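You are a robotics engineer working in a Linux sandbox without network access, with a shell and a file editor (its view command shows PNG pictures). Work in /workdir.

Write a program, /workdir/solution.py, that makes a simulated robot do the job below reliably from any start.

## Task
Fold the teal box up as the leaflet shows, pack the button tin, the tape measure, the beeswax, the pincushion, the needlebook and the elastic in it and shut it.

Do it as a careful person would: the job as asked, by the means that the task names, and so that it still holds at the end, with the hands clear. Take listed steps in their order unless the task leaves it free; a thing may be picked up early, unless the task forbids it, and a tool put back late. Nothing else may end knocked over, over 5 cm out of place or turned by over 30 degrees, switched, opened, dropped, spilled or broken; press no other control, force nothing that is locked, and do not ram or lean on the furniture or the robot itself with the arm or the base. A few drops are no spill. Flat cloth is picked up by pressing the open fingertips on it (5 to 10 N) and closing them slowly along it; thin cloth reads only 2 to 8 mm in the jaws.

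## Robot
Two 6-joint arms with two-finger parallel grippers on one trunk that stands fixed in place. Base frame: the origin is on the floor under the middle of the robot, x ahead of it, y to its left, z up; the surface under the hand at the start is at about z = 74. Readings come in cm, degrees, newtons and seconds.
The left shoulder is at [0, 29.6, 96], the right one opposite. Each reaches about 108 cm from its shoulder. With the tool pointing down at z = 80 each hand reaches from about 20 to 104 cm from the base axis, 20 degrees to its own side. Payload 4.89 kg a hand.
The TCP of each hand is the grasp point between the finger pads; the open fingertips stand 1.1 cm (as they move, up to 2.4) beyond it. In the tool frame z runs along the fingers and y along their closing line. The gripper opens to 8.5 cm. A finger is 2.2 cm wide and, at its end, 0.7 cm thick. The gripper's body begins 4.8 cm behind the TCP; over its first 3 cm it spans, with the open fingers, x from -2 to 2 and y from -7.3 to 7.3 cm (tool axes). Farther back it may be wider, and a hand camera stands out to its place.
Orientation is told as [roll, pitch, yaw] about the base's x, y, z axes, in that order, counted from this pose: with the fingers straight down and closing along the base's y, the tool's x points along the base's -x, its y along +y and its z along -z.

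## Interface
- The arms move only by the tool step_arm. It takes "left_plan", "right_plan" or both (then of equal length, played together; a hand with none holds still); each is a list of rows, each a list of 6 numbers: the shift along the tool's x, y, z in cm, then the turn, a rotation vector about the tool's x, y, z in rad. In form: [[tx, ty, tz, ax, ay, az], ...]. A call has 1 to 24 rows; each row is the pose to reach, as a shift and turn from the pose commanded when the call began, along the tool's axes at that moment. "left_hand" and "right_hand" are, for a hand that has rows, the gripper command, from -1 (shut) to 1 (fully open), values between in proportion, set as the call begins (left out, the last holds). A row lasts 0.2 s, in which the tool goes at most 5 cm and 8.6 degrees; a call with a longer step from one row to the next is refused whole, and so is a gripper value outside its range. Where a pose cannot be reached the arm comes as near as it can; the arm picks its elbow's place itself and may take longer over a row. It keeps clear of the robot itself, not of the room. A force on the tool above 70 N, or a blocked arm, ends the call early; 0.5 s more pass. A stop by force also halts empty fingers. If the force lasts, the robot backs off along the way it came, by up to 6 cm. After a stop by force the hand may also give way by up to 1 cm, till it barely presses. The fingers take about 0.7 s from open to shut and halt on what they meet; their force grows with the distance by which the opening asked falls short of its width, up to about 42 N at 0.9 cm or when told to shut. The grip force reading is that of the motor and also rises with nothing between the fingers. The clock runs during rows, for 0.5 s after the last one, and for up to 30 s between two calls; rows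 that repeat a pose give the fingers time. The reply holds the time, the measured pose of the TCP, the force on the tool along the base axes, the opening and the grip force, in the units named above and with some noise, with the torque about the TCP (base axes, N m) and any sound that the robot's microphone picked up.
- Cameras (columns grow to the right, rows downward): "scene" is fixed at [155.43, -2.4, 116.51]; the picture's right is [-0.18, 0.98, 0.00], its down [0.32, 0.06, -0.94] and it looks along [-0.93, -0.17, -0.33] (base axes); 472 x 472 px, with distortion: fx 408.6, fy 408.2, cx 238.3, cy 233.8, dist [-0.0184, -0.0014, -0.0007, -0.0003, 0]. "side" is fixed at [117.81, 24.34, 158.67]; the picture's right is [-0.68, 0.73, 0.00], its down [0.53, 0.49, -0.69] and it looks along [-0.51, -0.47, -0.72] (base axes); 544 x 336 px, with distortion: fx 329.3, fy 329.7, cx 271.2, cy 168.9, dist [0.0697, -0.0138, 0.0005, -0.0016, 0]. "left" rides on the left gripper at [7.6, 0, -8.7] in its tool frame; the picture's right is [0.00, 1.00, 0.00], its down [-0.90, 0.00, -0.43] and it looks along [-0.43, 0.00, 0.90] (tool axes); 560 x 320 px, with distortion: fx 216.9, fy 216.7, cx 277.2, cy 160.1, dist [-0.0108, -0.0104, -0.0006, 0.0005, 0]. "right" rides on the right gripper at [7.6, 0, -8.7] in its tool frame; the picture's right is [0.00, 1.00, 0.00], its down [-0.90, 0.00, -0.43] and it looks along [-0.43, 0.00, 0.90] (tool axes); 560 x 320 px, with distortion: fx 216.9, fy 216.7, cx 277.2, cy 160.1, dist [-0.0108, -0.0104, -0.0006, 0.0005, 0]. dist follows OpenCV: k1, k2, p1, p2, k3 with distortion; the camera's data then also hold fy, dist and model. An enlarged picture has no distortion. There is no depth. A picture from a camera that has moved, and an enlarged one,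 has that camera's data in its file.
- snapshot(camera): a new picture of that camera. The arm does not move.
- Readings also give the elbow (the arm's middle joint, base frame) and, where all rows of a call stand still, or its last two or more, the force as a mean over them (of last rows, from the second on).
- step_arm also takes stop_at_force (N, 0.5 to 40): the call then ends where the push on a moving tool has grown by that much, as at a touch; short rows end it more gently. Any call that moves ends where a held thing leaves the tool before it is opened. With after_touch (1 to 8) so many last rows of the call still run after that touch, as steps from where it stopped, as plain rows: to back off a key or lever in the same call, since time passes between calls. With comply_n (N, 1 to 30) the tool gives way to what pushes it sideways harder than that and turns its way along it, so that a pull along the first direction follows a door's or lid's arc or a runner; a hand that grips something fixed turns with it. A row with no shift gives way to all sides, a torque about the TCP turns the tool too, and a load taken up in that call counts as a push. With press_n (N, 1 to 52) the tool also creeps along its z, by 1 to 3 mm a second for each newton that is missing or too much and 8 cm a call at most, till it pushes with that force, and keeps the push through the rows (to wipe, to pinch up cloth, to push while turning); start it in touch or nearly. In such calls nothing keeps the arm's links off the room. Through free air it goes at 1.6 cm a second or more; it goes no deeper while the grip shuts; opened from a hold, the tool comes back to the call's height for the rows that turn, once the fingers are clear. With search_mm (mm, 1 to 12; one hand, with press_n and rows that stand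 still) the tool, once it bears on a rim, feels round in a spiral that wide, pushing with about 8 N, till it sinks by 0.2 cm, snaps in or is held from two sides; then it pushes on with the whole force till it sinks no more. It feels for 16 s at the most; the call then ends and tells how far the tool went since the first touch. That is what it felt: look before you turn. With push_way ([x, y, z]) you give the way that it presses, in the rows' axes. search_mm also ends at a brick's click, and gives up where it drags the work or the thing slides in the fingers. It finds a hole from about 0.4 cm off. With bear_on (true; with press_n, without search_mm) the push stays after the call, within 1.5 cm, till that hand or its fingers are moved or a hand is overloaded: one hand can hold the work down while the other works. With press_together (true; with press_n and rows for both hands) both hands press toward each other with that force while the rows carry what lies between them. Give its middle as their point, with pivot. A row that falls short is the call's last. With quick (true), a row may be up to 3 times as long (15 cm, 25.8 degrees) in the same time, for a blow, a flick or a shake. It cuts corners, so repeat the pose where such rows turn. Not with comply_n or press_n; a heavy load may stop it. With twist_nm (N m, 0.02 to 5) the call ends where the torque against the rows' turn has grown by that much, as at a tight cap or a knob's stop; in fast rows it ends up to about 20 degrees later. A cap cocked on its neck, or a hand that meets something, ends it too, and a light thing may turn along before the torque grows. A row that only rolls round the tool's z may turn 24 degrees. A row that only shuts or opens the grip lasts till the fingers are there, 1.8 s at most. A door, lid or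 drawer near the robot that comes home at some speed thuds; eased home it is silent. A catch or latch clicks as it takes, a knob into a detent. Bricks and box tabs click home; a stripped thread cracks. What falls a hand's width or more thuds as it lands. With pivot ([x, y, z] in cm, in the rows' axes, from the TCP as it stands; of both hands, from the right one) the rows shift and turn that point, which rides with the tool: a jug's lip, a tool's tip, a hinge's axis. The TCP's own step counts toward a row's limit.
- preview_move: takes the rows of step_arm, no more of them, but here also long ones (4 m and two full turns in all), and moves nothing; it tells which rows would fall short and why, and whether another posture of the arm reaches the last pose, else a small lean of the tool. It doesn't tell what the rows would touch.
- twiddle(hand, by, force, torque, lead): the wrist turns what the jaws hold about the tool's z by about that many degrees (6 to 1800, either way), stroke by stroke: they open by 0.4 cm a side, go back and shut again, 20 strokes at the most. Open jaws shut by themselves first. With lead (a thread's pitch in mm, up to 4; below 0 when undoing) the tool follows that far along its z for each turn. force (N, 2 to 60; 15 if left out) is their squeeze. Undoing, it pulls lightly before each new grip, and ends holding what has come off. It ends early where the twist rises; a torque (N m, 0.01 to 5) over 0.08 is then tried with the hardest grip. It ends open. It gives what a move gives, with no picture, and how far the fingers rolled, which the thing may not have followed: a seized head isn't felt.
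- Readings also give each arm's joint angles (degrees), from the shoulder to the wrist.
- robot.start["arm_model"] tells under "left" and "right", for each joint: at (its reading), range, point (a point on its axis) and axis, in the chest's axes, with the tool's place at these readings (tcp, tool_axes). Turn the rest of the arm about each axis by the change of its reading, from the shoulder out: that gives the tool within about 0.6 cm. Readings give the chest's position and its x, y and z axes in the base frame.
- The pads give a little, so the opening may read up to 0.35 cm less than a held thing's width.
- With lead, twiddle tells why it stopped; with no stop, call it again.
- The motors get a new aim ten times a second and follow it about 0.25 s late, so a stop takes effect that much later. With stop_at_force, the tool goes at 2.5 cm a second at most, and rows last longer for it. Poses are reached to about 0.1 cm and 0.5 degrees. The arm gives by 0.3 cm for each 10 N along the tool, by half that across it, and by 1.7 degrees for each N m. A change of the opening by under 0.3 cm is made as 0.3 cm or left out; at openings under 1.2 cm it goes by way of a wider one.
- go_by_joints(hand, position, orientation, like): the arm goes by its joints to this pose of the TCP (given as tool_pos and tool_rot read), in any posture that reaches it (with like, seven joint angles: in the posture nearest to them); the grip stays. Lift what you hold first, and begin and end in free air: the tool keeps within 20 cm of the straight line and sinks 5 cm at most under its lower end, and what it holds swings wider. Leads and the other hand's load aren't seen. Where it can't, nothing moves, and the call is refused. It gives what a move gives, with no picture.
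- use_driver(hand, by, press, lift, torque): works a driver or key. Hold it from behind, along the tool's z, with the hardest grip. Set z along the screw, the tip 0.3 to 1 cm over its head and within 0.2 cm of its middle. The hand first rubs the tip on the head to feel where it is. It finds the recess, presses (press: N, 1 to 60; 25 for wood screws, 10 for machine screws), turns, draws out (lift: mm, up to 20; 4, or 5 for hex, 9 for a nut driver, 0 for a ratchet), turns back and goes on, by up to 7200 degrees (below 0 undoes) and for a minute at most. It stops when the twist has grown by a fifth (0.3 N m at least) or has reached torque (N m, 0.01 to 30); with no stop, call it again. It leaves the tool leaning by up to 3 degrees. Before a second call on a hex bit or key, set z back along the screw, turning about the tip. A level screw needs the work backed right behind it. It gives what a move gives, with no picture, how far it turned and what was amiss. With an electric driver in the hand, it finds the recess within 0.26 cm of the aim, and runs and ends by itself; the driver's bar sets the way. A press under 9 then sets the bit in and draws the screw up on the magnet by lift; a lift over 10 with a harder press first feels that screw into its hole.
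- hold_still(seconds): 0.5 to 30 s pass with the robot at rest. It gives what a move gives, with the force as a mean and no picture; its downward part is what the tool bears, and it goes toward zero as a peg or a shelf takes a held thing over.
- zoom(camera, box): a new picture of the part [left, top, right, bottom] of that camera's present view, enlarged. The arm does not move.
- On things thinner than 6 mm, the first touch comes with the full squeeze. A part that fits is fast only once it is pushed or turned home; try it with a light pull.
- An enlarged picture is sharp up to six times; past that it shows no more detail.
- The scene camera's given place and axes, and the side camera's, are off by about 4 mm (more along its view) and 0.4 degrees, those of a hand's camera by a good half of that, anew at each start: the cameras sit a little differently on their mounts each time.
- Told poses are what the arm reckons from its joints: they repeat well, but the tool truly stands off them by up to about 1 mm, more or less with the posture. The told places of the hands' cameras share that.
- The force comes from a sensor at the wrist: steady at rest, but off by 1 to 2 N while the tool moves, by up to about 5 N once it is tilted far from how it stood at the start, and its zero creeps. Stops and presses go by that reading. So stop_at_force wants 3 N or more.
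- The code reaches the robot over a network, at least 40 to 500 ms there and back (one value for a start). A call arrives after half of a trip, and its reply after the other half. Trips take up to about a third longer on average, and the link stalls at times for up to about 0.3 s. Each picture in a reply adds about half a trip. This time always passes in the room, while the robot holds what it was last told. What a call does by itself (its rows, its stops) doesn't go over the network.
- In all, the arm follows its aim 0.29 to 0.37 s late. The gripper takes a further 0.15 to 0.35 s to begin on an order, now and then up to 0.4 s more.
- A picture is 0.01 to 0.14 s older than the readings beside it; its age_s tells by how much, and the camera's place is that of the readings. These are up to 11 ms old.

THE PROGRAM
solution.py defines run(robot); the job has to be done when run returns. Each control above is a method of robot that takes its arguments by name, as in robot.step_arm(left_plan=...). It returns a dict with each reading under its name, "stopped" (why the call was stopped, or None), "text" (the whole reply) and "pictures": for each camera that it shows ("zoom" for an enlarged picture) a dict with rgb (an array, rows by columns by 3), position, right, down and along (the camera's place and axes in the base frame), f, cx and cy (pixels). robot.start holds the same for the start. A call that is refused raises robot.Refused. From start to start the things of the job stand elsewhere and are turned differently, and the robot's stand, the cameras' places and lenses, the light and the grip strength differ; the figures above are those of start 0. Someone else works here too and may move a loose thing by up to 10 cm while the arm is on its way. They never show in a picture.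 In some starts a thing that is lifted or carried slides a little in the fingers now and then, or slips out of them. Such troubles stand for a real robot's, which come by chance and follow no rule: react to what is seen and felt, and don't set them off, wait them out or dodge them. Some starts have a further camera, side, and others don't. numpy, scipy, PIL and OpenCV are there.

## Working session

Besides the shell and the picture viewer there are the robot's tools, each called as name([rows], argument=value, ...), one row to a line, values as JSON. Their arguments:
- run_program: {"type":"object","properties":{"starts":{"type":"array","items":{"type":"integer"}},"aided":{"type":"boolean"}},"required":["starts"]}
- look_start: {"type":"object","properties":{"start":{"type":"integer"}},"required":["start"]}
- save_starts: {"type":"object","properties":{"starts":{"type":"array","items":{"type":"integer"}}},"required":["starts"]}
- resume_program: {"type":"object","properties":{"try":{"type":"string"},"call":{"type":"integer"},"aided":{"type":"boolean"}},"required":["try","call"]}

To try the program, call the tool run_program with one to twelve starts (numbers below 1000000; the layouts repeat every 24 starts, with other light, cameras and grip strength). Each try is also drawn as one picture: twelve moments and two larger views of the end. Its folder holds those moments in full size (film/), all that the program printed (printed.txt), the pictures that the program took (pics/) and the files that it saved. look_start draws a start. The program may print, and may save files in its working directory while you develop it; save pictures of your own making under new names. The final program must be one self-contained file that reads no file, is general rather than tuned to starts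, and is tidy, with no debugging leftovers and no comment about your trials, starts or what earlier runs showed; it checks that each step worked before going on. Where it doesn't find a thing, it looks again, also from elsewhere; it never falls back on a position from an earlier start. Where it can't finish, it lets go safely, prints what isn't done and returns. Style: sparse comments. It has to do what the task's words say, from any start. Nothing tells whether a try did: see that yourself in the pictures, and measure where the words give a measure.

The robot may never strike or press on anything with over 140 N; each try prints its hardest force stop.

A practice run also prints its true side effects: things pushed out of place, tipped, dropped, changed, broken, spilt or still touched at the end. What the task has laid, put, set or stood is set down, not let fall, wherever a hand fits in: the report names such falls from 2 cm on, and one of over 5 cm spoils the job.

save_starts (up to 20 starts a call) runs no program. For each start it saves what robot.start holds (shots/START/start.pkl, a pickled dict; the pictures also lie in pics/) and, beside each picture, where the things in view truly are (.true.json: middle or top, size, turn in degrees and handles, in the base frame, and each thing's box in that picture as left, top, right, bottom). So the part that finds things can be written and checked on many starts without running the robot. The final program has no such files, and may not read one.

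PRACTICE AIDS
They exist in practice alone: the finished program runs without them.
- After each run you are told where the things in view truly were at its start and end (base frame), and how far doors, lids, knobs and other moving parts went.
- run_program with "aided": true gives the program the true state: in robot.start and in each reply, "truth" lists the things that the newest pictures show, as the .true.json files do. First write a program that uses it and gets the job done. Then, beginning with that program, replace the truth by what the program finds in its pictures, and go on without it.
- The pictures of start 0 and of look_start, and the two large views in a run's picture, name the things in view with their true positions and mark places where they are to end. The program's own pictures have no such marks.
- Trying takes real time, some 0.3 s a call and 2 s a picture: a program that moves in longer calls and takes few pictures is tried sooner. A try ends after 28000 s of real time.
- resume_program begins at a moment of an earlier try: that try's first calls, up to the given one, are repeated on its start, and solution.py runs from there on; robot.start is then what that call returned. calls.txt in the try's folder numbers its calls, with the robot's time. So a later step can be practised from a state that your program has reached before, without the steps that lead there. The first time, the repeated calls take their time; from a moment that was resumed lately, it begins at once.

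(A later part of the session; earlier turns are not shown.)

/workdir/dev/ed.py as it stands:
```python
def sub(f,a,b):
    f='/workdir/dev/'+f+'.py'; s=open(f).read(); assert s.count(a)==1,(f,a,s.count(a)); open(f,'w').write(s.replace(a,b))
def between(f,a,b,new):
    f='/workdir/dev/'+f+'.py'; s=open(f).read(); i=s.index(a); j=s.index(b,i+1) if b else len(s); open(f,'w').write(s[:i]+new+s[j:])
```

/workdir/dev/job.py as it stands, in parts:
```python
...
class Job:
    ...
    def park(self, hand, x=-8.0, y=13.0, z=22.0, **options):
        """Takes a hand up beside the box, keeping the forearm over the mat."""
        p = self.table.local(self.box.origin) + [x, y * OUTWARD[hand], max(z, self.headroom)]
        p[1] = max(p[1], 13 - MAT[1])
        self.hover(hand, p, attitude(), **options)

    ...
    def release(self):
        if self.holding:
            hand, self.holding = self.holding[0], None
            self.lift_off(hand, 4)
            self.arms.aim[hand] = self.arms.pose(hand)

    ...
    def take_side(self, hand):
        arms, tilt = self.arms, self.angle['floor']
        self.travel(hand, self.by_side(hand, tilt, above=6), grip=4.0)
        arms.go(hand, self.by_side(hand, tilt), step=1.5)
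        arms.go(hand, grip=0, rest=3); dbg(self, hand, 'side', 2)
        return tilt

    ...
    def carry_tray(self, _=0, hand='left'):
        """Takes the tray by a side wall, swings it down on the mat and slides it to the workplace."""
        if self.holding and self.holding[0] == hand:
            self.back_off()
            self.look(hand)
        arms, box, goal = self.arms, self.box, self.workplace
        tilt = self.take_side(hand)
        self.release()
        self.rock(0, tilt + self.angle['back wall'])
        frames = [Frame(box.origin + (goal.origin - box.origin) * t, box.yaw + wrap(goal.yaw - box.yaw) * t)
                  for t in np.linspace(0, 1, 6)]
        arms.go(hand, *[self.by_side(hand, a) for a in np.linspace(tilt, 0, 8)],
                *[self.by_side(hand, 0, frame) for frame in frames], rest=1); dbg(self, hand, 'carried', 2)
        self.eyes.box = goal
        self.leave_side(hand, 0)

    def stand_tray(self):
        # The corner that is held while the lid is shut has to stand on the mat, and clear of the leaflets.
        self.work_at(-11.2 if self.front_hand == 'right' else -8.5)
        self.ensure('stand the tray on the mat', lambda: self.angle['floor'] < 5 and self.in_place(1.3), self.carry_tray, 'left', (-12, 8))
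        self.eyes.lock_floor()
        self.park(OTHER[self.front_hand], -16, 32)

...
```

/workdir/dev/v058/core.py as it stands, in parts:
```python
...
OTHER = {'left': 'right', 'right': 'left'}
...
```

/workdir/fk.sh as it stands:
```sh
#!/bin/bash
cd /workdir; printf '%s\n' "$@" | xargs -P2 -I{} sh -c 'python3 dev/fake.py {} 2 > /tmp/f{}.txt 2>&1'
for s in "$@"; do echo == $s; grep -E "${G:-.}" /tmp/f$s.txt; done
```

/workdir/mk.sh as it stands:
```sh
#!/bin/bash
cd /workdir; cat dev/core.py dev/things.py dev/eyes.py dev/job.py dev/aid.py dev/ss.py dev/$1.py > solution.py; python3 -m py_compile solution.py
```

View /workdir/dev/a.png

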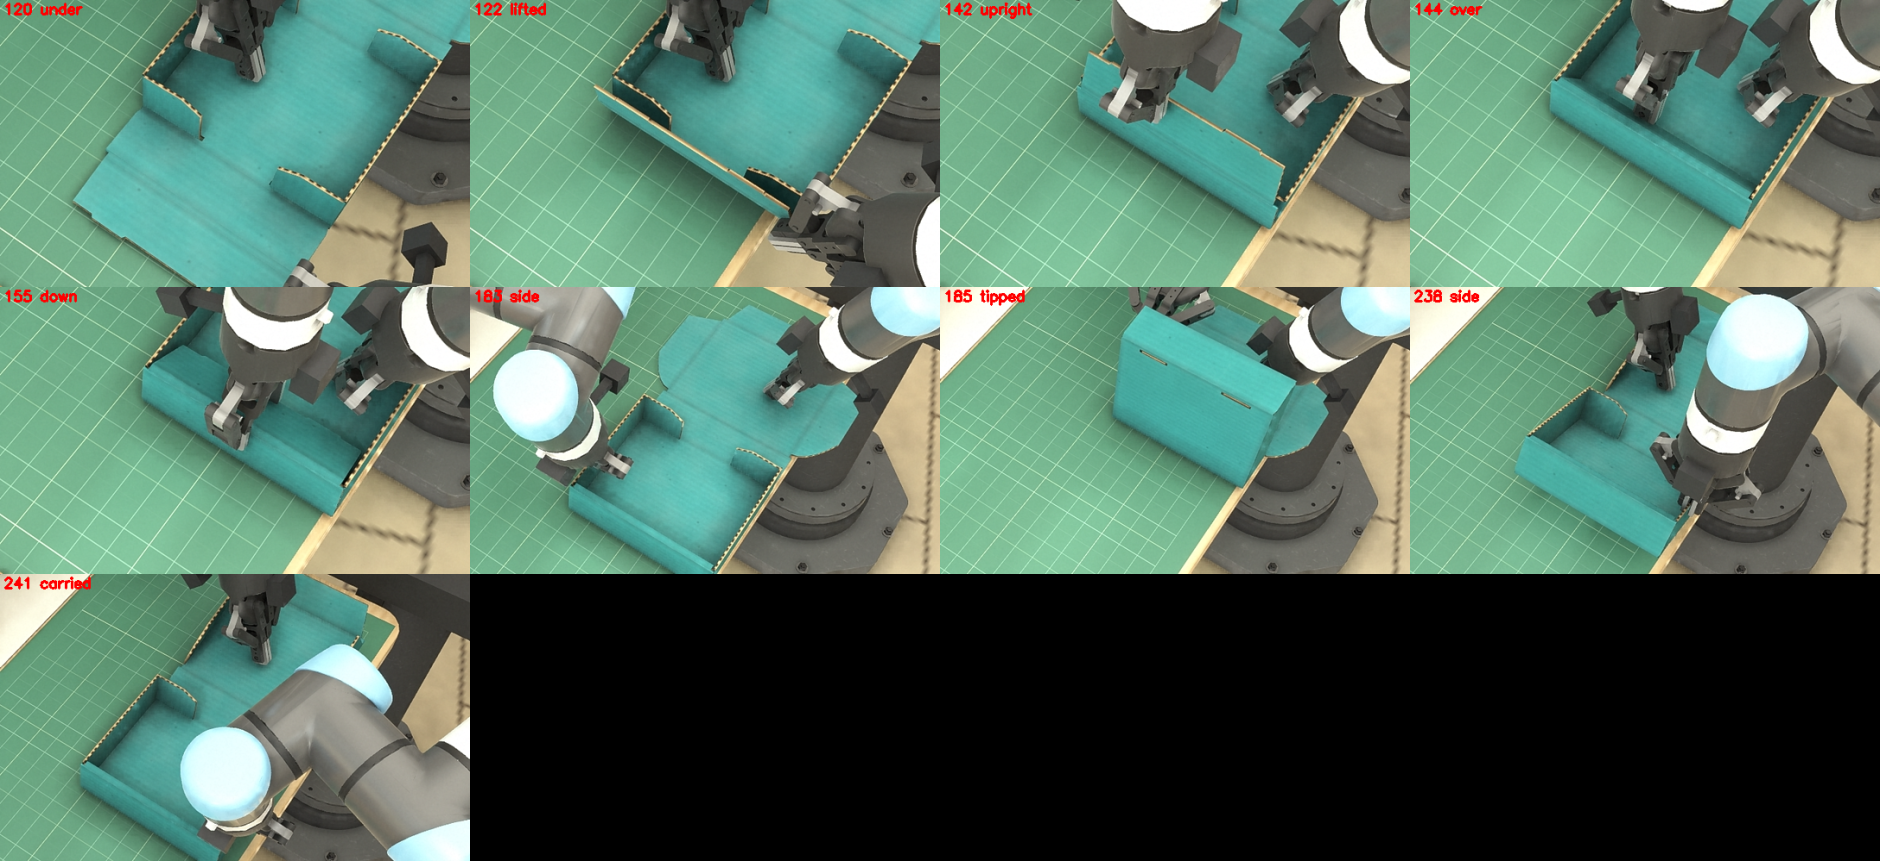

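```bash
cd /workdir; cat dev/eyes.py; ls runs/064*/
```

```text
# The box's shape

Panel = namedtuple('Panel', 'parent hinge out outline')


def mirrored(half):
    return half + [(x, -y) for x, y in reversed(half)]


def cut_blank():
    """The panels as they lie flat, each after the one that it hangs on. The floor and the back wall tilt from the mat."""
    panels = {
        'floor': Panel('mat', (-8.65, 0), EX, mirrored([(8.65, 9.65), (-8.65, 9.65)])),
        'front wall': Panel('floor', (8.65, 0), EX, mirrored([(14.0, 9.58), (8.65, 9.58)])),
        'wall top': Panel('front wall', (14.0, 0), EX, mirrored([(14.65, 9.4), (14.0, 9.4)])),
        'inner wall': Panel('wall top', (14.65, 0), EX, mirrored([(19.8, 9.1), (14.65, 9.35)])),
        'back wall': Panel('mat', (-8.65, 0), -EX, mirrored([(-8.65, 9.58), (-13.95, 9.58)])),
        'lid': Panel('back wall', (-13.95, 0), -EX, mirrored([(-13.95, 9.4), (-30.25, 9.4)])),
        'flap': Panel('lid', (-30.25, 0), -EX, mirrored([(-30.25, 8.75), (-34.65, 7.55)])),
    }
    ear = np.array([(8.33, 9.9), (14.3, 9.9), (14.3, 13.8), (12.3, 14.8), (8.33, 14.8)])
    wing = np.array([(-14.6, 9.4), (-14.85, 10.2), (-15.55, 11.3), (-16.6, 12.25), (-18.0, 13.1), (-19.6, 13.7),
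                     (-27.8, 13.7), (-29.5, 9.4)])
    for hand, s in OUTWARD.items():
        side = f'{hand} side'
        panels[side] = Panel('floor', (0, 9.65 * s), s * EY, [(8.33, 9.65 * s), (8.33, 15 * s), (-8.33, 15 * s), (-8.33, 9.65 * s)])
        panels[f'{hand} front ear'] = Panel(side, (8.33, 0), EX, ear * [1, s])
        panels[f'{hand} back ear'] = Panel(side, (-8.33, 0), -EX, ear * [-1, s])
        panels[f'{hand} wing'] = Panel('lid', (0, 9.3 * s), s * EY, wing * [1, s])
    return panels


class Blank:
    """The card as flat panels whose rims are cut into short strips."""

    def __init__(self):
        self.panels = cut_blank()
        self.folds = list(self.panels)
        self.outlines = [cv2.convexHull(np.float32(p.outline))[:, 0] for p in self.panels.values()]
        self.bounds, strips = [], []
        for i, outline in enumerate(self.outlines):
            along = np.roll(outline, -1, 0) - outline
            outward = along[:, ::-1] * [1, -1] / np.linalg.norm(along, axis=1)[:, None]
            self.bounds.append((outward, (outward * outline).sum(1)))
            for corner, step, normal in zip(outline, along, outward):
                ends = corner + np.linspace(0, 1, int(np.linalg.norm(step) / 1.2) + 2)[:, None] * step
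                strips += [(i, *a, *b, *normal) for a, b in zip(ends, ends[1:])]
        strips = np.array(strips)
        self.owner, self.normals = strips[:, 0].astype(int), np.c_[strips[:, 5:], 0 * strips[:, 0]]
        self.strips = np.array([np.c_[strips[:, k:k + 2], np.full(len(strips), z)]
                                for k, z in ((1, 0), (3, 0), (3, CARD), (1, CARD))]).transpose(1, 0, 2)
        beyond = (self.strips.mean(1) + 0.1 * self.normals)[:, :2]
        self.cut = ~np.any([(beyond @ n.T < d).all(1) for n, d in self.bounds], axis=0)

    def place(self, state):
        """Each panel's turn and shift, for a state that begins with x, y, z, yaw and the folds' angles."""
        placed = {'mat': (turn(EZ, state[3]), state[:3])}
        turns = Rotation.from_rotvec([np.radians(a) * np.array([self.panels[n].out[1], -self.panels[n].out[0], 0])
                                      for n, a in zip(self.folds, state[4:])]).as_matrix()
        for name, Q in zip(self.folds, turns):
            (R, t), hinge = placed[self.panels[name].parent], np.r_[self.panels[name].hinge, CARD / 2]
            placed[name] = R @ Q, t + R @ (hinge - Q @ hinge)
        return [np.array(part) for part in zip(*map(placed.get, self.folds))]

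    def rims(self, R, t):
        return self.strips @ R[self.owner].transpose(0, 2, 1) + t[self.owner, None]

    def visible(self, R, t, points, owners, eye):
        seen = np.ones(len(points), bool)
        for i, (normals, limits) in enumerate(self.bounds):
            p, e = (points - t[i]) @ R[i] - CARD / 2 * EZ, (eye - t[i]) @ R[i] - CARD / 2 * EZ
            across = np.flatnonzero((p[:, 2] * e[2] < 0) & (owners != i))
            hits = p[across] + (e - p[across]) * (p[across, 2] / (p[across, 2] - e[2]))[:, None]
            seen[across[(hits[:, :2] @ normals.T < limits).all(1)]] = False
        return seen

    def draw(self, state, picture, scale=1):
        """Where the picture would be teal: the panels' faces, less their cut edges."""
        R, t = self.place(state)
        rims = self.rims(R, t)
        pixels = np.int32(np.round(((picture.project(rims) + 0.5) * scale - 0.5) * 16))
        image = np.zeros(np.multiply(picture.teal.shape, scale), np.uint8)
        for i in range(len(R)):
            cv2.fillConvexPoly(image, cv2.convexHull(pixels[self.owner == i].reshape(-1, 2)), 1, shift=4)
        middles, normals = rims.mean(1), (R[self.owner] @ self.normals[:, :, None])[:, :, 0]
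        shown = np.flatnonzero(self.cut & (((picture.position - middles) * normals).sum(1) > 0))
        for i in shown[self.visible(R, t, middles[shown], self.owner[shown], picture.position)]:
            cv2.fillConvexPoly(image, pixels[i], 0, shift=4)
        return image


# Pictures

TABLE_HEIGHT = 74.0
MAT_TINT = np.array([0.40, -0.20])
TEAL_TINT = np.array([0.63, -0.02])
TINTS = {
    'button tin': (-0.70, -0.02), 'tape measure': (-0.42, 0.10), 'beeswax': (-0.19, -0.66),
    'pincushion': (0.37, -0.39), 'needlebook': (0.20, 0.41), 'elastic': (-0.51, -0.69),
    'white': (-0.02, -0.02), 'wood': (-0.19, -0.31), 'mat': MAT_TINT, 'teal': TEAL_TINT,
}
NEIGHBOURS = np.array([(x, y, 3 * a) for x in (-1, 0, 1) for y in (-1, 0, 1) for a in (-1, 0, 1) if x or y or a])


def ramp(value, low, high):
    return np.clip((value - low) / (high - low), 0, 1)


def disc(radius):
    return cv2.getStructuringElement(cv2.MORPH_ELLIPSE, (2 * int(round(radius)) + 1,) * 2)


def sample(image, pixels):
    pixels = np.float32(pixels)
    return cv2.remap(image, pixels[..., 0], pixels[..., 1], cv2.INTER_LINEAR)


def colour_cast(tints):
    """The shift of tint that explains most of a picture as mat and card."""
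    tints, found = tints[tints[:, 0] > 0.1], []
    for cast in np.outer([-0.1, 0, 0.1], [1, 1]):
        for _ in range(5):
            off = np.stack([tints - MAT_TINT, tints - TEAL_TINT]) - cast
            close = np.linalg.norm(off, axis=2) < 0.12
            cast = cast + (np.median(off[close], axis=0) if close.sum() > 100 else 0)
        found.append((np.sqrt(close.sum(1)).sum(), *cast))
    return np.array(max(found)[1:])


class Picture:
    """A picture freed of distortion and colour cast, with maps of the teal card, the green mat and the robot."""

    def __init__(self, shot, camera, cast=None):
        self.camera = camera
        self.lens = np.array([[shot['f'], 0, shot['cx']], [0, shot.get('fy', shot['f']), shot['cy']], [0, 0, 1]])
        self.told = np.array(shot['position'], float), np.array([shot[k] for k in ('right', 'down', 'along')], float)
        self.position, self.axes = self.told
        dist = np.zeros(5) if shot.get('dist') is None else np.array(shot['dist'], float)
        grid = cv2.initUndistortRectifyMap(self.lens, dist, None, self.lens, shot['rgb'].shape[1::-1], cv2.CV_32FC1)
        rgb = cv2.remap(cv2.GaussianBlur(np.float32(shot['rgb']), (0, 0), 0.6), *grid, cv2.INTER_LINEAR,
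                        borderMode=cv2.BORDER_REPLICATE) + 5
        tint = np.diff(np.log(rgb), axis=2)
        self.cast = cast = colour_cast(tint[::4, ::4].reshape(-1, 2)) if cast is None else cast
        self.tint = np.float32(tint - cast)
        green, blue = self.tint.transpose(2, 0, 1)
        self.teal = ramp(green + blue, 0.28, 0.52) * ramp(green, 0.2, 0.4) * ramp(blue, 0.35, 0.2)
        self.mat = ramp(green, 0.12, 0.28) * ramp(blue, 0.02, -0.08) * (1 - self.teal)
        coloured = self.teal + self.mat > 0.5
        self.light = rgb[..., 1] / np.percentile(rgb[coloured, 1] if coloured.any() else rgb, 70)
        self.contrast = np.float32(rgb[..., 2] - 1.5 * np.exp(cast.sum()) * rgb[..., 0])
        robot = ~coloured & ((self.light < 0.55) & (green > -0.25) | (green > -0.13) & (blue > -0.11))
        robot = cv2.dilate(cv2.morphologyEx(np.uint8(robot), cv2.MORPH_OPEN, np.ones((6, 6))), np.ones((7, 7)))
        self.clear = np.float32(1 - robot)
        self.gain = (2 * self.teal - 1) * self.clear

    def mount(self, error):
        """Corrects the camera's place (cm) and turn (degrees), in its own axes."""
        self.position = self.told[0] + error[:3] @ self.told[1]
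        self.axes = turn(error[3:], 1) @ self.told[1]

    def project(self, points):
        p = (points - self.position) @ self.axes.T @ self.lens.T
        return np.clip(p[..., :2] / np.maximum(p[..., 2:], 0.5), -3000, 3000)


class Plan:
    """A level rectangle on which pictures are laid, to be searched for flat shapes."""

    def __init__(self, frame, xs, ys, grid):
        x, y = np.meshgrid(np.arange(*xs, grid), np.arange(*ys, grid), indexing='ij')
        self.points, self.yaw, self.grid = frame.world(np.stack([x, y, 0 * x], -1)), frame.yaw, grid

    def blend(self, pictures, maps):
        """The maps seen from above, each place mostly from the sharpest picture; nought where none shows it."""
        total, weight = 0, 1e-6
        for picture, image in zip(pictures, maps):
            pixels = picture.project(self.points)
            sharp = (picture.lens[0, 0] / np.linalg.norm(self.points - picture.position, axis=2)) ** 2
            total += sharp * sample(image * picture.clear, pixels)
            weight += sharp * sample(picture.clear, pixels)
        return np.float32(total / weight)

    def match(self, view, shapes, yaws, rim, hollow=False):
        """The frame in which the shapes are best filled and a rim round them is best empty, and how well."""
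        rim = disc(rim / self.grid)
        n = int(np.linalg.norm(np.vstack(shapes), axis=1).max() / self.grid) + len(rim)
        view, best = np.pad(view, n), (-np.inf,)
        for yaw in yaws:
            inside = np.zeros((2 * n + 1,) * 2, np.uint8)
            for shape in shapes:
                corners = (np.asarray(shape) @ turn(EZ, yaw)[:2, :2].T / self.grid + n)[:, ::-1]
                cv2.fillConvexPoly(inside, np.int32(np.round(corners * 16)), 1, shift=4)
            template = 2.0 * inside - cv2.dilate(inside, rim) - hollow * cv2.erode(inside, rim)
            _, score, _, (j, i) = cv2.minMaxLoc(cv2.matchTemplate(view, np.float32(template), cv2.TM_CCORR))
            best = max(best, (score / (template > 0).sum(), yaw, i, j))
        score, yaw, i, j = best
        return Frame(self.points[i, j], self.yaw + yaw), score


class Eyes:
    """Keeps track of the box and the things. The state holds the box's pose, its folds and the hand cameras' errors."""

    def __init__(self, robot):
        self.robot, self.blank = robot, Blank()
        self.state = np.zeros(4 + len(self.blank.folds) + 12)
        self.before = self.state.copy()
        self.loose = self.blank.folds[1:]
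        self.table = None
        self.casts, self.things, self.sureness = {}, {}, {}; self.scores = {}

    @property
    def box(self):
        return Frame(self.state[:3], self.state[3])

    @box.setter
    def box(self, frame):
        self.state[:4] = *frame.origin, frame.yaw

    @property
    def angles(self):
        return dict(zip(self.blank.folds, self.state[4:]))

    @property
    def top(self):
        return self.blank.rims(*self.blank.place(self.state))[..., 2].max()

    def expect(self, fold, angle):
        self.state[4 + self.blank.folds.index(fold)] = angle

    def lock_tray(self):
        """From here on, the walls that hold each other are taken as square, and the tray may tilt as a whole."""
        self.loose = [f for f in self.blank.folds if f.endswith(('floor', 'back wall', 'lid', 'flap', 'wing'))]
        for fold in set(self.blank.folds) - set(self.loose):
            self.expect(fold, 90)

    def lock_floor(self):
        self.loose = [f for f in self.loose if f != 'floor']
        self.expect('floor', 0)

    def mounted(self, picture, state):
        if picture.camera in HANDS:
            picture.mount(state[-12:].reshape(2, 6)[HANDS.index(picture.camera)])
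        return picture

    def shot(self, camera):
        shot = self.robot.snapshot(camera=camera)['pictures'][camera]
        return self.mounted(Picture(shot, camera, self.casts.get(camera)), self.state)

    # The mat and the flat blank

    def find_mat(self, pictures, plan, yaws, rim):
        corners = np.array([[1, 1], [-1, 1], [-1, -1], [1, -1]]) * MAT / 2
        view = plan.blend(pictures, [2 * p.mat + p.teal - 1 for p in pictures])
        middle, score = plan.match(view, [corners], yaws, rim, hollow=True); self.note = score
        self.table = Frame(middle.world([*corners[1], 0]), middle.yaw)
        return score > 0.5

    def find_blank(self, pictures):
        plan = Plan(self.table, (0, MAT[0]), (-MAT[1] - 10, 20), 0.7)
        view = plan.blend(pictures, [2 * p.teal - 1 for p in pictures])
        self.box, score = plan.match(view, self.blank.outlines, range(-180, 180, 3), 2.0); self.note = self.note, score
        return score > 0.7

    def get_bearings(self, pictures):
        """Finds the mat and the blank roughly, anywhere ahead; says whether it did."""
        plan = Plan(Frame([0, 0, TABLE_HEIGHT], 0), (-10, 130), (-80, 80), 1.0)
        return self.find_mat(pictures, plan, range(-90, 90, 2), 3.0) and self.find_blank(pictures)

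    def calibrate(self, pictures, height=None):
        """Fits the blank and the hand cameras to several views; says whether they all agree."""
        self.casts.update({p.camera: p.cast for p in pictures})
        if height is not None:
            self.state[2] = height
        prior = np.r_[self.state[:-12], np.zeros(12)]
        self.state = self.refine(self.state, pictures, prior, self.spread(3.0, height is None, 0.25), (12, 8, 4, 2, 2))
        self.before = self.state.copy()
        middle = Frame(np.r_[self.table.world([MAT[0] / 2, -MAT[1] / 2, 0])[:2], self.state[2]], self.table.yaw)
        plan = Plan(middle, (-MAT[0] / 2 - 8, MAT[0] / 2 + 8), (-MAT[1] / 2 - 8, MAT[1] / 2 + 8), 0.2)
        pictures = [self.mounted(p, self.state) for p in pictures]
        return self.find_mat(pictures, plan, np.arange(-4, 4.1, 0.25), 1.0) and all(map(self.agrees, pictures))

    # Fitting the card's shape to a picture

    def score(self, state, picture):
        return float(np.vdot(self.blank.draw(state, picture), picture.gain))

    def agrees(self, picture):
        """Whether teal ends where the fitted card ends."""
        drawn = self.blank.draw(self.state, picture)
        inner, outer = cv2.erode(drawn, disc(3)), cv2.dilate(drawn, disc(3))
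        filled, empty = inner - cv2.erode(inner, disc(4)), cv2.dilate(outer, disc(4)) - outer
        wrong = np.vdot(filled * picture.clear, picture.teal < 0.5) + np.vdot(empty * picture.clear, picture.teal > 0.5)
        shown = np.vdot(filled + empty, picture.clear); self.wrong = getattr(self, 'wrong', []) + [round(wrong / (shown + 1), 3)]
        return shown > 1500 and wrong < 0.12 * shown

    def edges(self, state, picture, reach):
        """Pairs points on the rims with the nearest borders of teal; gives the points, the borders and their normals."""
        blank = self.blank
        R, t = blank.place(state)
        ends = blank.rims(R, t).reshape(-1, 2, 2, 3).reshape(-1, 2, 3)
        a, b = picture.project(ends).transpose(1, 0, 2)
        pixels, length = (a + b) / 2, np.linalg.norm(b - a, axis=1)
        normals = (b - a)[:, ::-1] * [1, -1] / (length[:, None] + 1e-9)
        drawn = np.float32(blank.draw(state, picture, 3))
        inside, outside = sample(drawn, (pixels + np.array([-0.7, 0.7])[:, None, None] * normals) * 3 + 1)
        normals *= np.sign(inside - outside)[:, None]
        steps = np.arange(-reach - 3, reach + 3.1, 0.5)
        lines = pixels[:, None] + steps[:, None] * normals[:, None]
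        teal, fall = sample(picture.teal, lines), np.maximum(0, -np.gradient(sample(picture.contrast, lines), axis=1))
        crossing = (teal[:, :-1] > 0.5) & (teal[:, 1:] <= 0.5) & (np.abs(steps[:-1]) <= reach)
        nearest = np.argmax(crossing / (1 + np.abs(steps[:-1] + 0.5)), axis=1)
        fall = fall ** 2 * (np.abs(steps - steps[nearest, None] - 0.75) < 2.3) + 1e-9
        borders = pixels + (fall @ steps / fall.sum(1))[:, None] * normals
        clear = sample(picture.clear, np.stack([borders - 2 * normals, borders + 2 * normals])).min(0) > 0.99
        good = (np.abs(inside - outside) > 0.6) & crossing.any(1) & clear & (length > 2)
        good &= blank.visible(R, t, ends.mean(1), blank.owner.repeat(2), picture.position)
        return np.flatnonzero(good), borders[good], normals[good]

    def refine(self, state, pictures, prior, spread, reaches=(8, 4, 2, 2)):
        """Fits the state to the borders of teal. `spread` tells how far each entry may be expected off its prior."""
        free = np.flatnonzero(spread)

        def misses(state, pairs):
            middles = self.blank.rims(*self.blank.place(state)).reshape(-1, 2, 3).mean(1)
            return np.hstack([((self.mounted(p, state).project(middles[i]) - borders) * normals).sum(1)
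                              for p, (i, borders, normals) in zip(pictures, pairs)])

        for reach in reaches:
            pairs = [self.edges(state, self.mounted(p, state), reach) for p in pictures]
            miss = misses(state, pairs)
            slopes = np.array([misses(state + 0.01 * step, pairs) - miss for step in np.eye(len(state))[free]]).T / 0.01
            change, stiffness = np.zeros(len(free)), spread[free] ** -2.0
            for _ in range(6):
                weighted = slopes.T / (1 + ((miss + slopes @ change) / (0.3 * reach)) ** 2)
                pull = stiffness * (prior - state)[free] - weighted @ miss
                change = np.linalg.solve(weighted @ slopes + np.diag(stiffness), pull)
            state = state.copy()
            state[free] += change
        return state

    def spread(self, place, height=0.0, cameras=0.0):
        return np.r_[place, place, height, 3 * place, np.zeros(len(self.blank.folds)), [cameras] * 12]

    def shift_to_fit(self, state, picture, steps):
        """Moves and turns the box as long as that makes it cover more teal."""
        best = self.score(state, picture)
        for step in steps:
            for _ in range(12):
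                trials = np.tile(state, (len(NEIGHBOURS), 1))
                trials[:, [0, 1, 3]] += step * NEIGHBOURS
                scores = [self.score(trial, picture) for trial in trials]
                if max(scores) <= best:
                    break
                state, best = trials[np.argmax(scores)], max(scores)
        return state

    def bend_to_fit(self, state, picture, folds):
        """Tries each fold through its range. One that was not worked on needs more proof to change."""
        for k in folds:
            likely = np.array([self.state[k], self.before[k]])
            worked = np.ptp(likely) > 0
            angles = np.r_[state[k], likely, np.arange(-45 if 'ear' in self.blank.folds[k - 4] else 0, 130, 3)]
            trials = np.tile(state, (len(angles), 1))
            trials[:, k] = angles
            off = np.abs(angles[:, None] - likely)
            price = (off + [0, 20]).min(1) if worked else 2.5 * off[:, 0] + 150 * (off[:, 0] > 0) * (likely[0] < 5)
            state = trials[np.argmax([self.score(trial, picture) for trial in trials] - price)]
        return state

    def track(self, picture):
        folds = 4 + np.array([self.blank.folds.index(f) for f in self.loose])
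        state = self.bend_to_fit(self.state, picture, folds[(self.state != self.before)[folds]])
        state = self.shift_to_fit(state, picture, (2, 0.8, 0.3))
        for _ in range(2):
            state = self.bend_to_fit(state, picture, folds)
            spread = self.spread(place=0.5)
            spread[folds[np.abs(state[folds]) >= 5]] = 3.0
            state = self.refine(state, [picture], state, spread, (3, 2))
        return state

    def follow(self, picture):
        """Updates the box's pose and folds; says whether the picture bears them out."""
        expected, self.state = self.state, self.track(picture)
        if not self.agrees(picture):
            self.state = expected
            return False
        self.before = self.state.copy()
        return True

    # The things

    def masks(self, picture, plan):
        """For each thing, the places of a plan that have its colour, in any degree of glare."""
        palette = np.float32([np.multiply(tint, s) for tint in TINTS.values() for s in (1.1, 0.85, 0.6)])
        nearest = ((palette ** 2).sum(1) - 2 * picture.tint @ palette.T).argmin(2) // 3
        pixels = picture.project(plan.points)
        masks = {name: sample(np.float32(nearest == i), pixels) for i, name in enumerate(TINTS)}
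        band = cv2.dilate(cv2.morphologyEx(masks['elastic'], cv2.MORPH_OPEN, disc(3)), disc(2.2 / plan.grid))
        masks['elastic'] += masks['white'] * band * sample(ramp(picture.light, 0.9, 1.2), pixels)
        return {name: cv2.morphologyEx(cv2.morphologyEx(masks[name], cv2.MORPH_OPEN, disc(1)), cv2.MORPH_CLOSE, disc(4))
                for name in THINGS}

    def list_things(self, picture):
        """Notes the things that a picture shows on or beside the mat, and forgets those that have gone."""
        plan = Plan(Frame(self.table.world([0, 0, 1.5]), self.table.yaw), (20, MAT[0] + 6), (-MAT[1], 2), 0.12)
        for name, view in self.masks(picture, plan).items():
            thing, known = THINGS[name], self.things.get(name)
            shape = outline_of(name, Seen(np.zeros(3), 0))[:, :2]
            frame, score = plan.match(view, [shape], range(0, 180, 3) if thing.length else [-plan.yaw], 0.8); self.scores[name] = score
            seen = Seen(frame.origin - thing.height / 2 * EZ, frame.yaw)
            if score > 0.45:
                if known is None or score > self.sureness[name] - 0.08 or np.linalg.norm(seen.point - known.point) > 2:
                    self.things[name], self.sureness[name] = seen, score
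            elif known and (np.abs(picture.project(known.point) - [280, 105]) < [230, 70]).all():
                del self.things[name]

    def find(self, picture, name):
        self.things.pop(name, None)
        self.list_things(picture)
        return self.things.get(name)
L112.pkl
L112.png
L125.pkl
L125.png
L135.pkl
L135.png
L148.pkl
L148.png
L169.pkl
L169.png
L174.pkl
L174.png
L189.pkl
L189.png
L201.pkl
L201.png
L210.pkl
L210.png
L225.pkl
L225.png
L234.pkl
L234.png
L244.pkl
L244.png
S112.pkl
S125.pkl
S135.pkl
S148.pkl
S169.pkl
S174.pkl
S189.pkl
S201.pkl
S210.pkl
S225.pkl
S234.pkl
S244.pkl
calls.txt
film
film.png
log.txt
pics
printed.txt
solution.py
v120.png
v122.png
v142.png
v144.png
v155.png
v183.png
v185.png
v238.png
v241.png
```

View /workdir/runs/064_start14/L244.png

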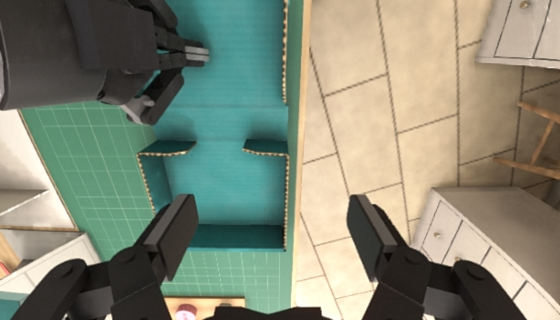

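```bash
cd /workdir; python3 - <<'P'
import sys; sys.path.insert(0,'dev')
from ed import *
sub('job',"""        tilt = self.take_side(hand)
        self.release()
""","""        tilt = self.take_side(hand)
        self.park(OTHER[hand], -18, 16)
""")
sub('job',"self.carry_tray, 'left', (-12, 8))","self.carry_tray, 'left', (-18, 8))")
P
ALL=1 G='carry|tray|Trying|Not done|NOREACH|TROUBLE|time|lift_front' ./fk.sh 6 17 8 1; ./mk.sh x5
```

```text
== 6
time 656 calls 252
travel<lift_front<lift                        leaflet 42.8 arms 11.2 elbow 77..99.3 beam 10.1 unreachable 0
lift_front<lift<raise_front                   leaflet 42.3 arms 14.7 elbow 76..86.1 beam 10.1 unreachable 0
travel<take_side<carry_tray                   leaflet 39.4 arms 9.2 elbow 83..102.4 beam 10.1 unreachable 0
take_side<carry_tray<stand_tray               leaflet 38.3 arms 15.0 elbow 85..86.6 beam 10.1 unreachable 0
carry_tray<stand_tray                         leaflet 33.1 arms 19.9 elbow 55..86.6 beam 10.1 unreachable 0
leave_side<carry_tray<stand_tray              leaflet 33.1 arms 23.2 elbow 45..55.4 beam 10.1 unreachable 0
== 17
time 672 calls 256
travel<lift_front<lift                        leaflet 44.2 arms 16.3 elbow 99..137.7 beam 10.1 unreachable 0
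lift_front<lift<raise_front                   leaflet 42.3 arms 14.7 elbow 99..143.4 beam 10.1 unreachable 0
travel<take_side<carry_tray                   leaflet 36.5 arms 8.8 elbow 99..132.1 beam 10.1 unreachable 0
take_side<carry_tray<stand_tray               leaflet 36.0 arms 15.0 elbow 99..133.5 beam 10.1 unreachable 0
carry_tray<stand_tray                         leaflet 33.6 arms 20.4 elbow 99..131.7 beam 10.1 unreachable 0
leave_side<carry_tray<stand_tray              leaflet 36.2 arms 27.0 elbow 99..122.9 beam 10.1 unreachable 0
== 8
time 658 calls 252
travel<lift_front<lift                        leaflet 43.7 arms 11.0 elbow 73..95.6 beam 10.1 unreachable 0
lift_front<lift<raise_front                   leaflet 42.3 arms 14.7 elbow 72..81.8 beam 10.1 unreachable 0
travel<take_side<carry_tray                   leaflet 39.1 arms 9.1 elbow 79..103.1 beam 10.1 unreachable 0
take_side<carry_tray<stand_tray               leaflet 38.4 arms 15.0 elbow 81..83.1 beam 10.1 unreachable 0
carry_tray<stand_tray                         leaflet 33.7 arms 20.4 elbow 50..79.5 beam 10.1 unreachable 0
leave_side<carry_tray<stand_tray              leaflet 33.7 arms 23.3 elbow 38..49.6 beam 10.1 unreachable 0
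== 1
time 657 calls 252
travel<lift_front<lift                        leaflet 43.7 arms 11.0 elbow 76..100.7 beam 10.1 unreachable 0
lift_front<lift<raise_front                   leaflet 42.3 arms 14.7 elbow 75..85.2 beam 10.1 unreachable 0
travel<take_side<carry_tray                   leaflet 39.1 arms 9.1 elbow 85..109.3 beam 10.1 unreachable 0
take_side<carry_tray<stand_tray               leaflet 38.4 arms 15.0 elbow 87..89.1 beam 10.1 unreachable 0
carry_tray<stand_tray                         leaflet 33.7 arms 20.4 elbow 58..85.6 beam 10.1 unreachable 0
leave_side<carry_tray<stand_tray              leaflet 33.7 arms 23.3 elbow 48..57.7 beam 10.1 unreachable 0
```

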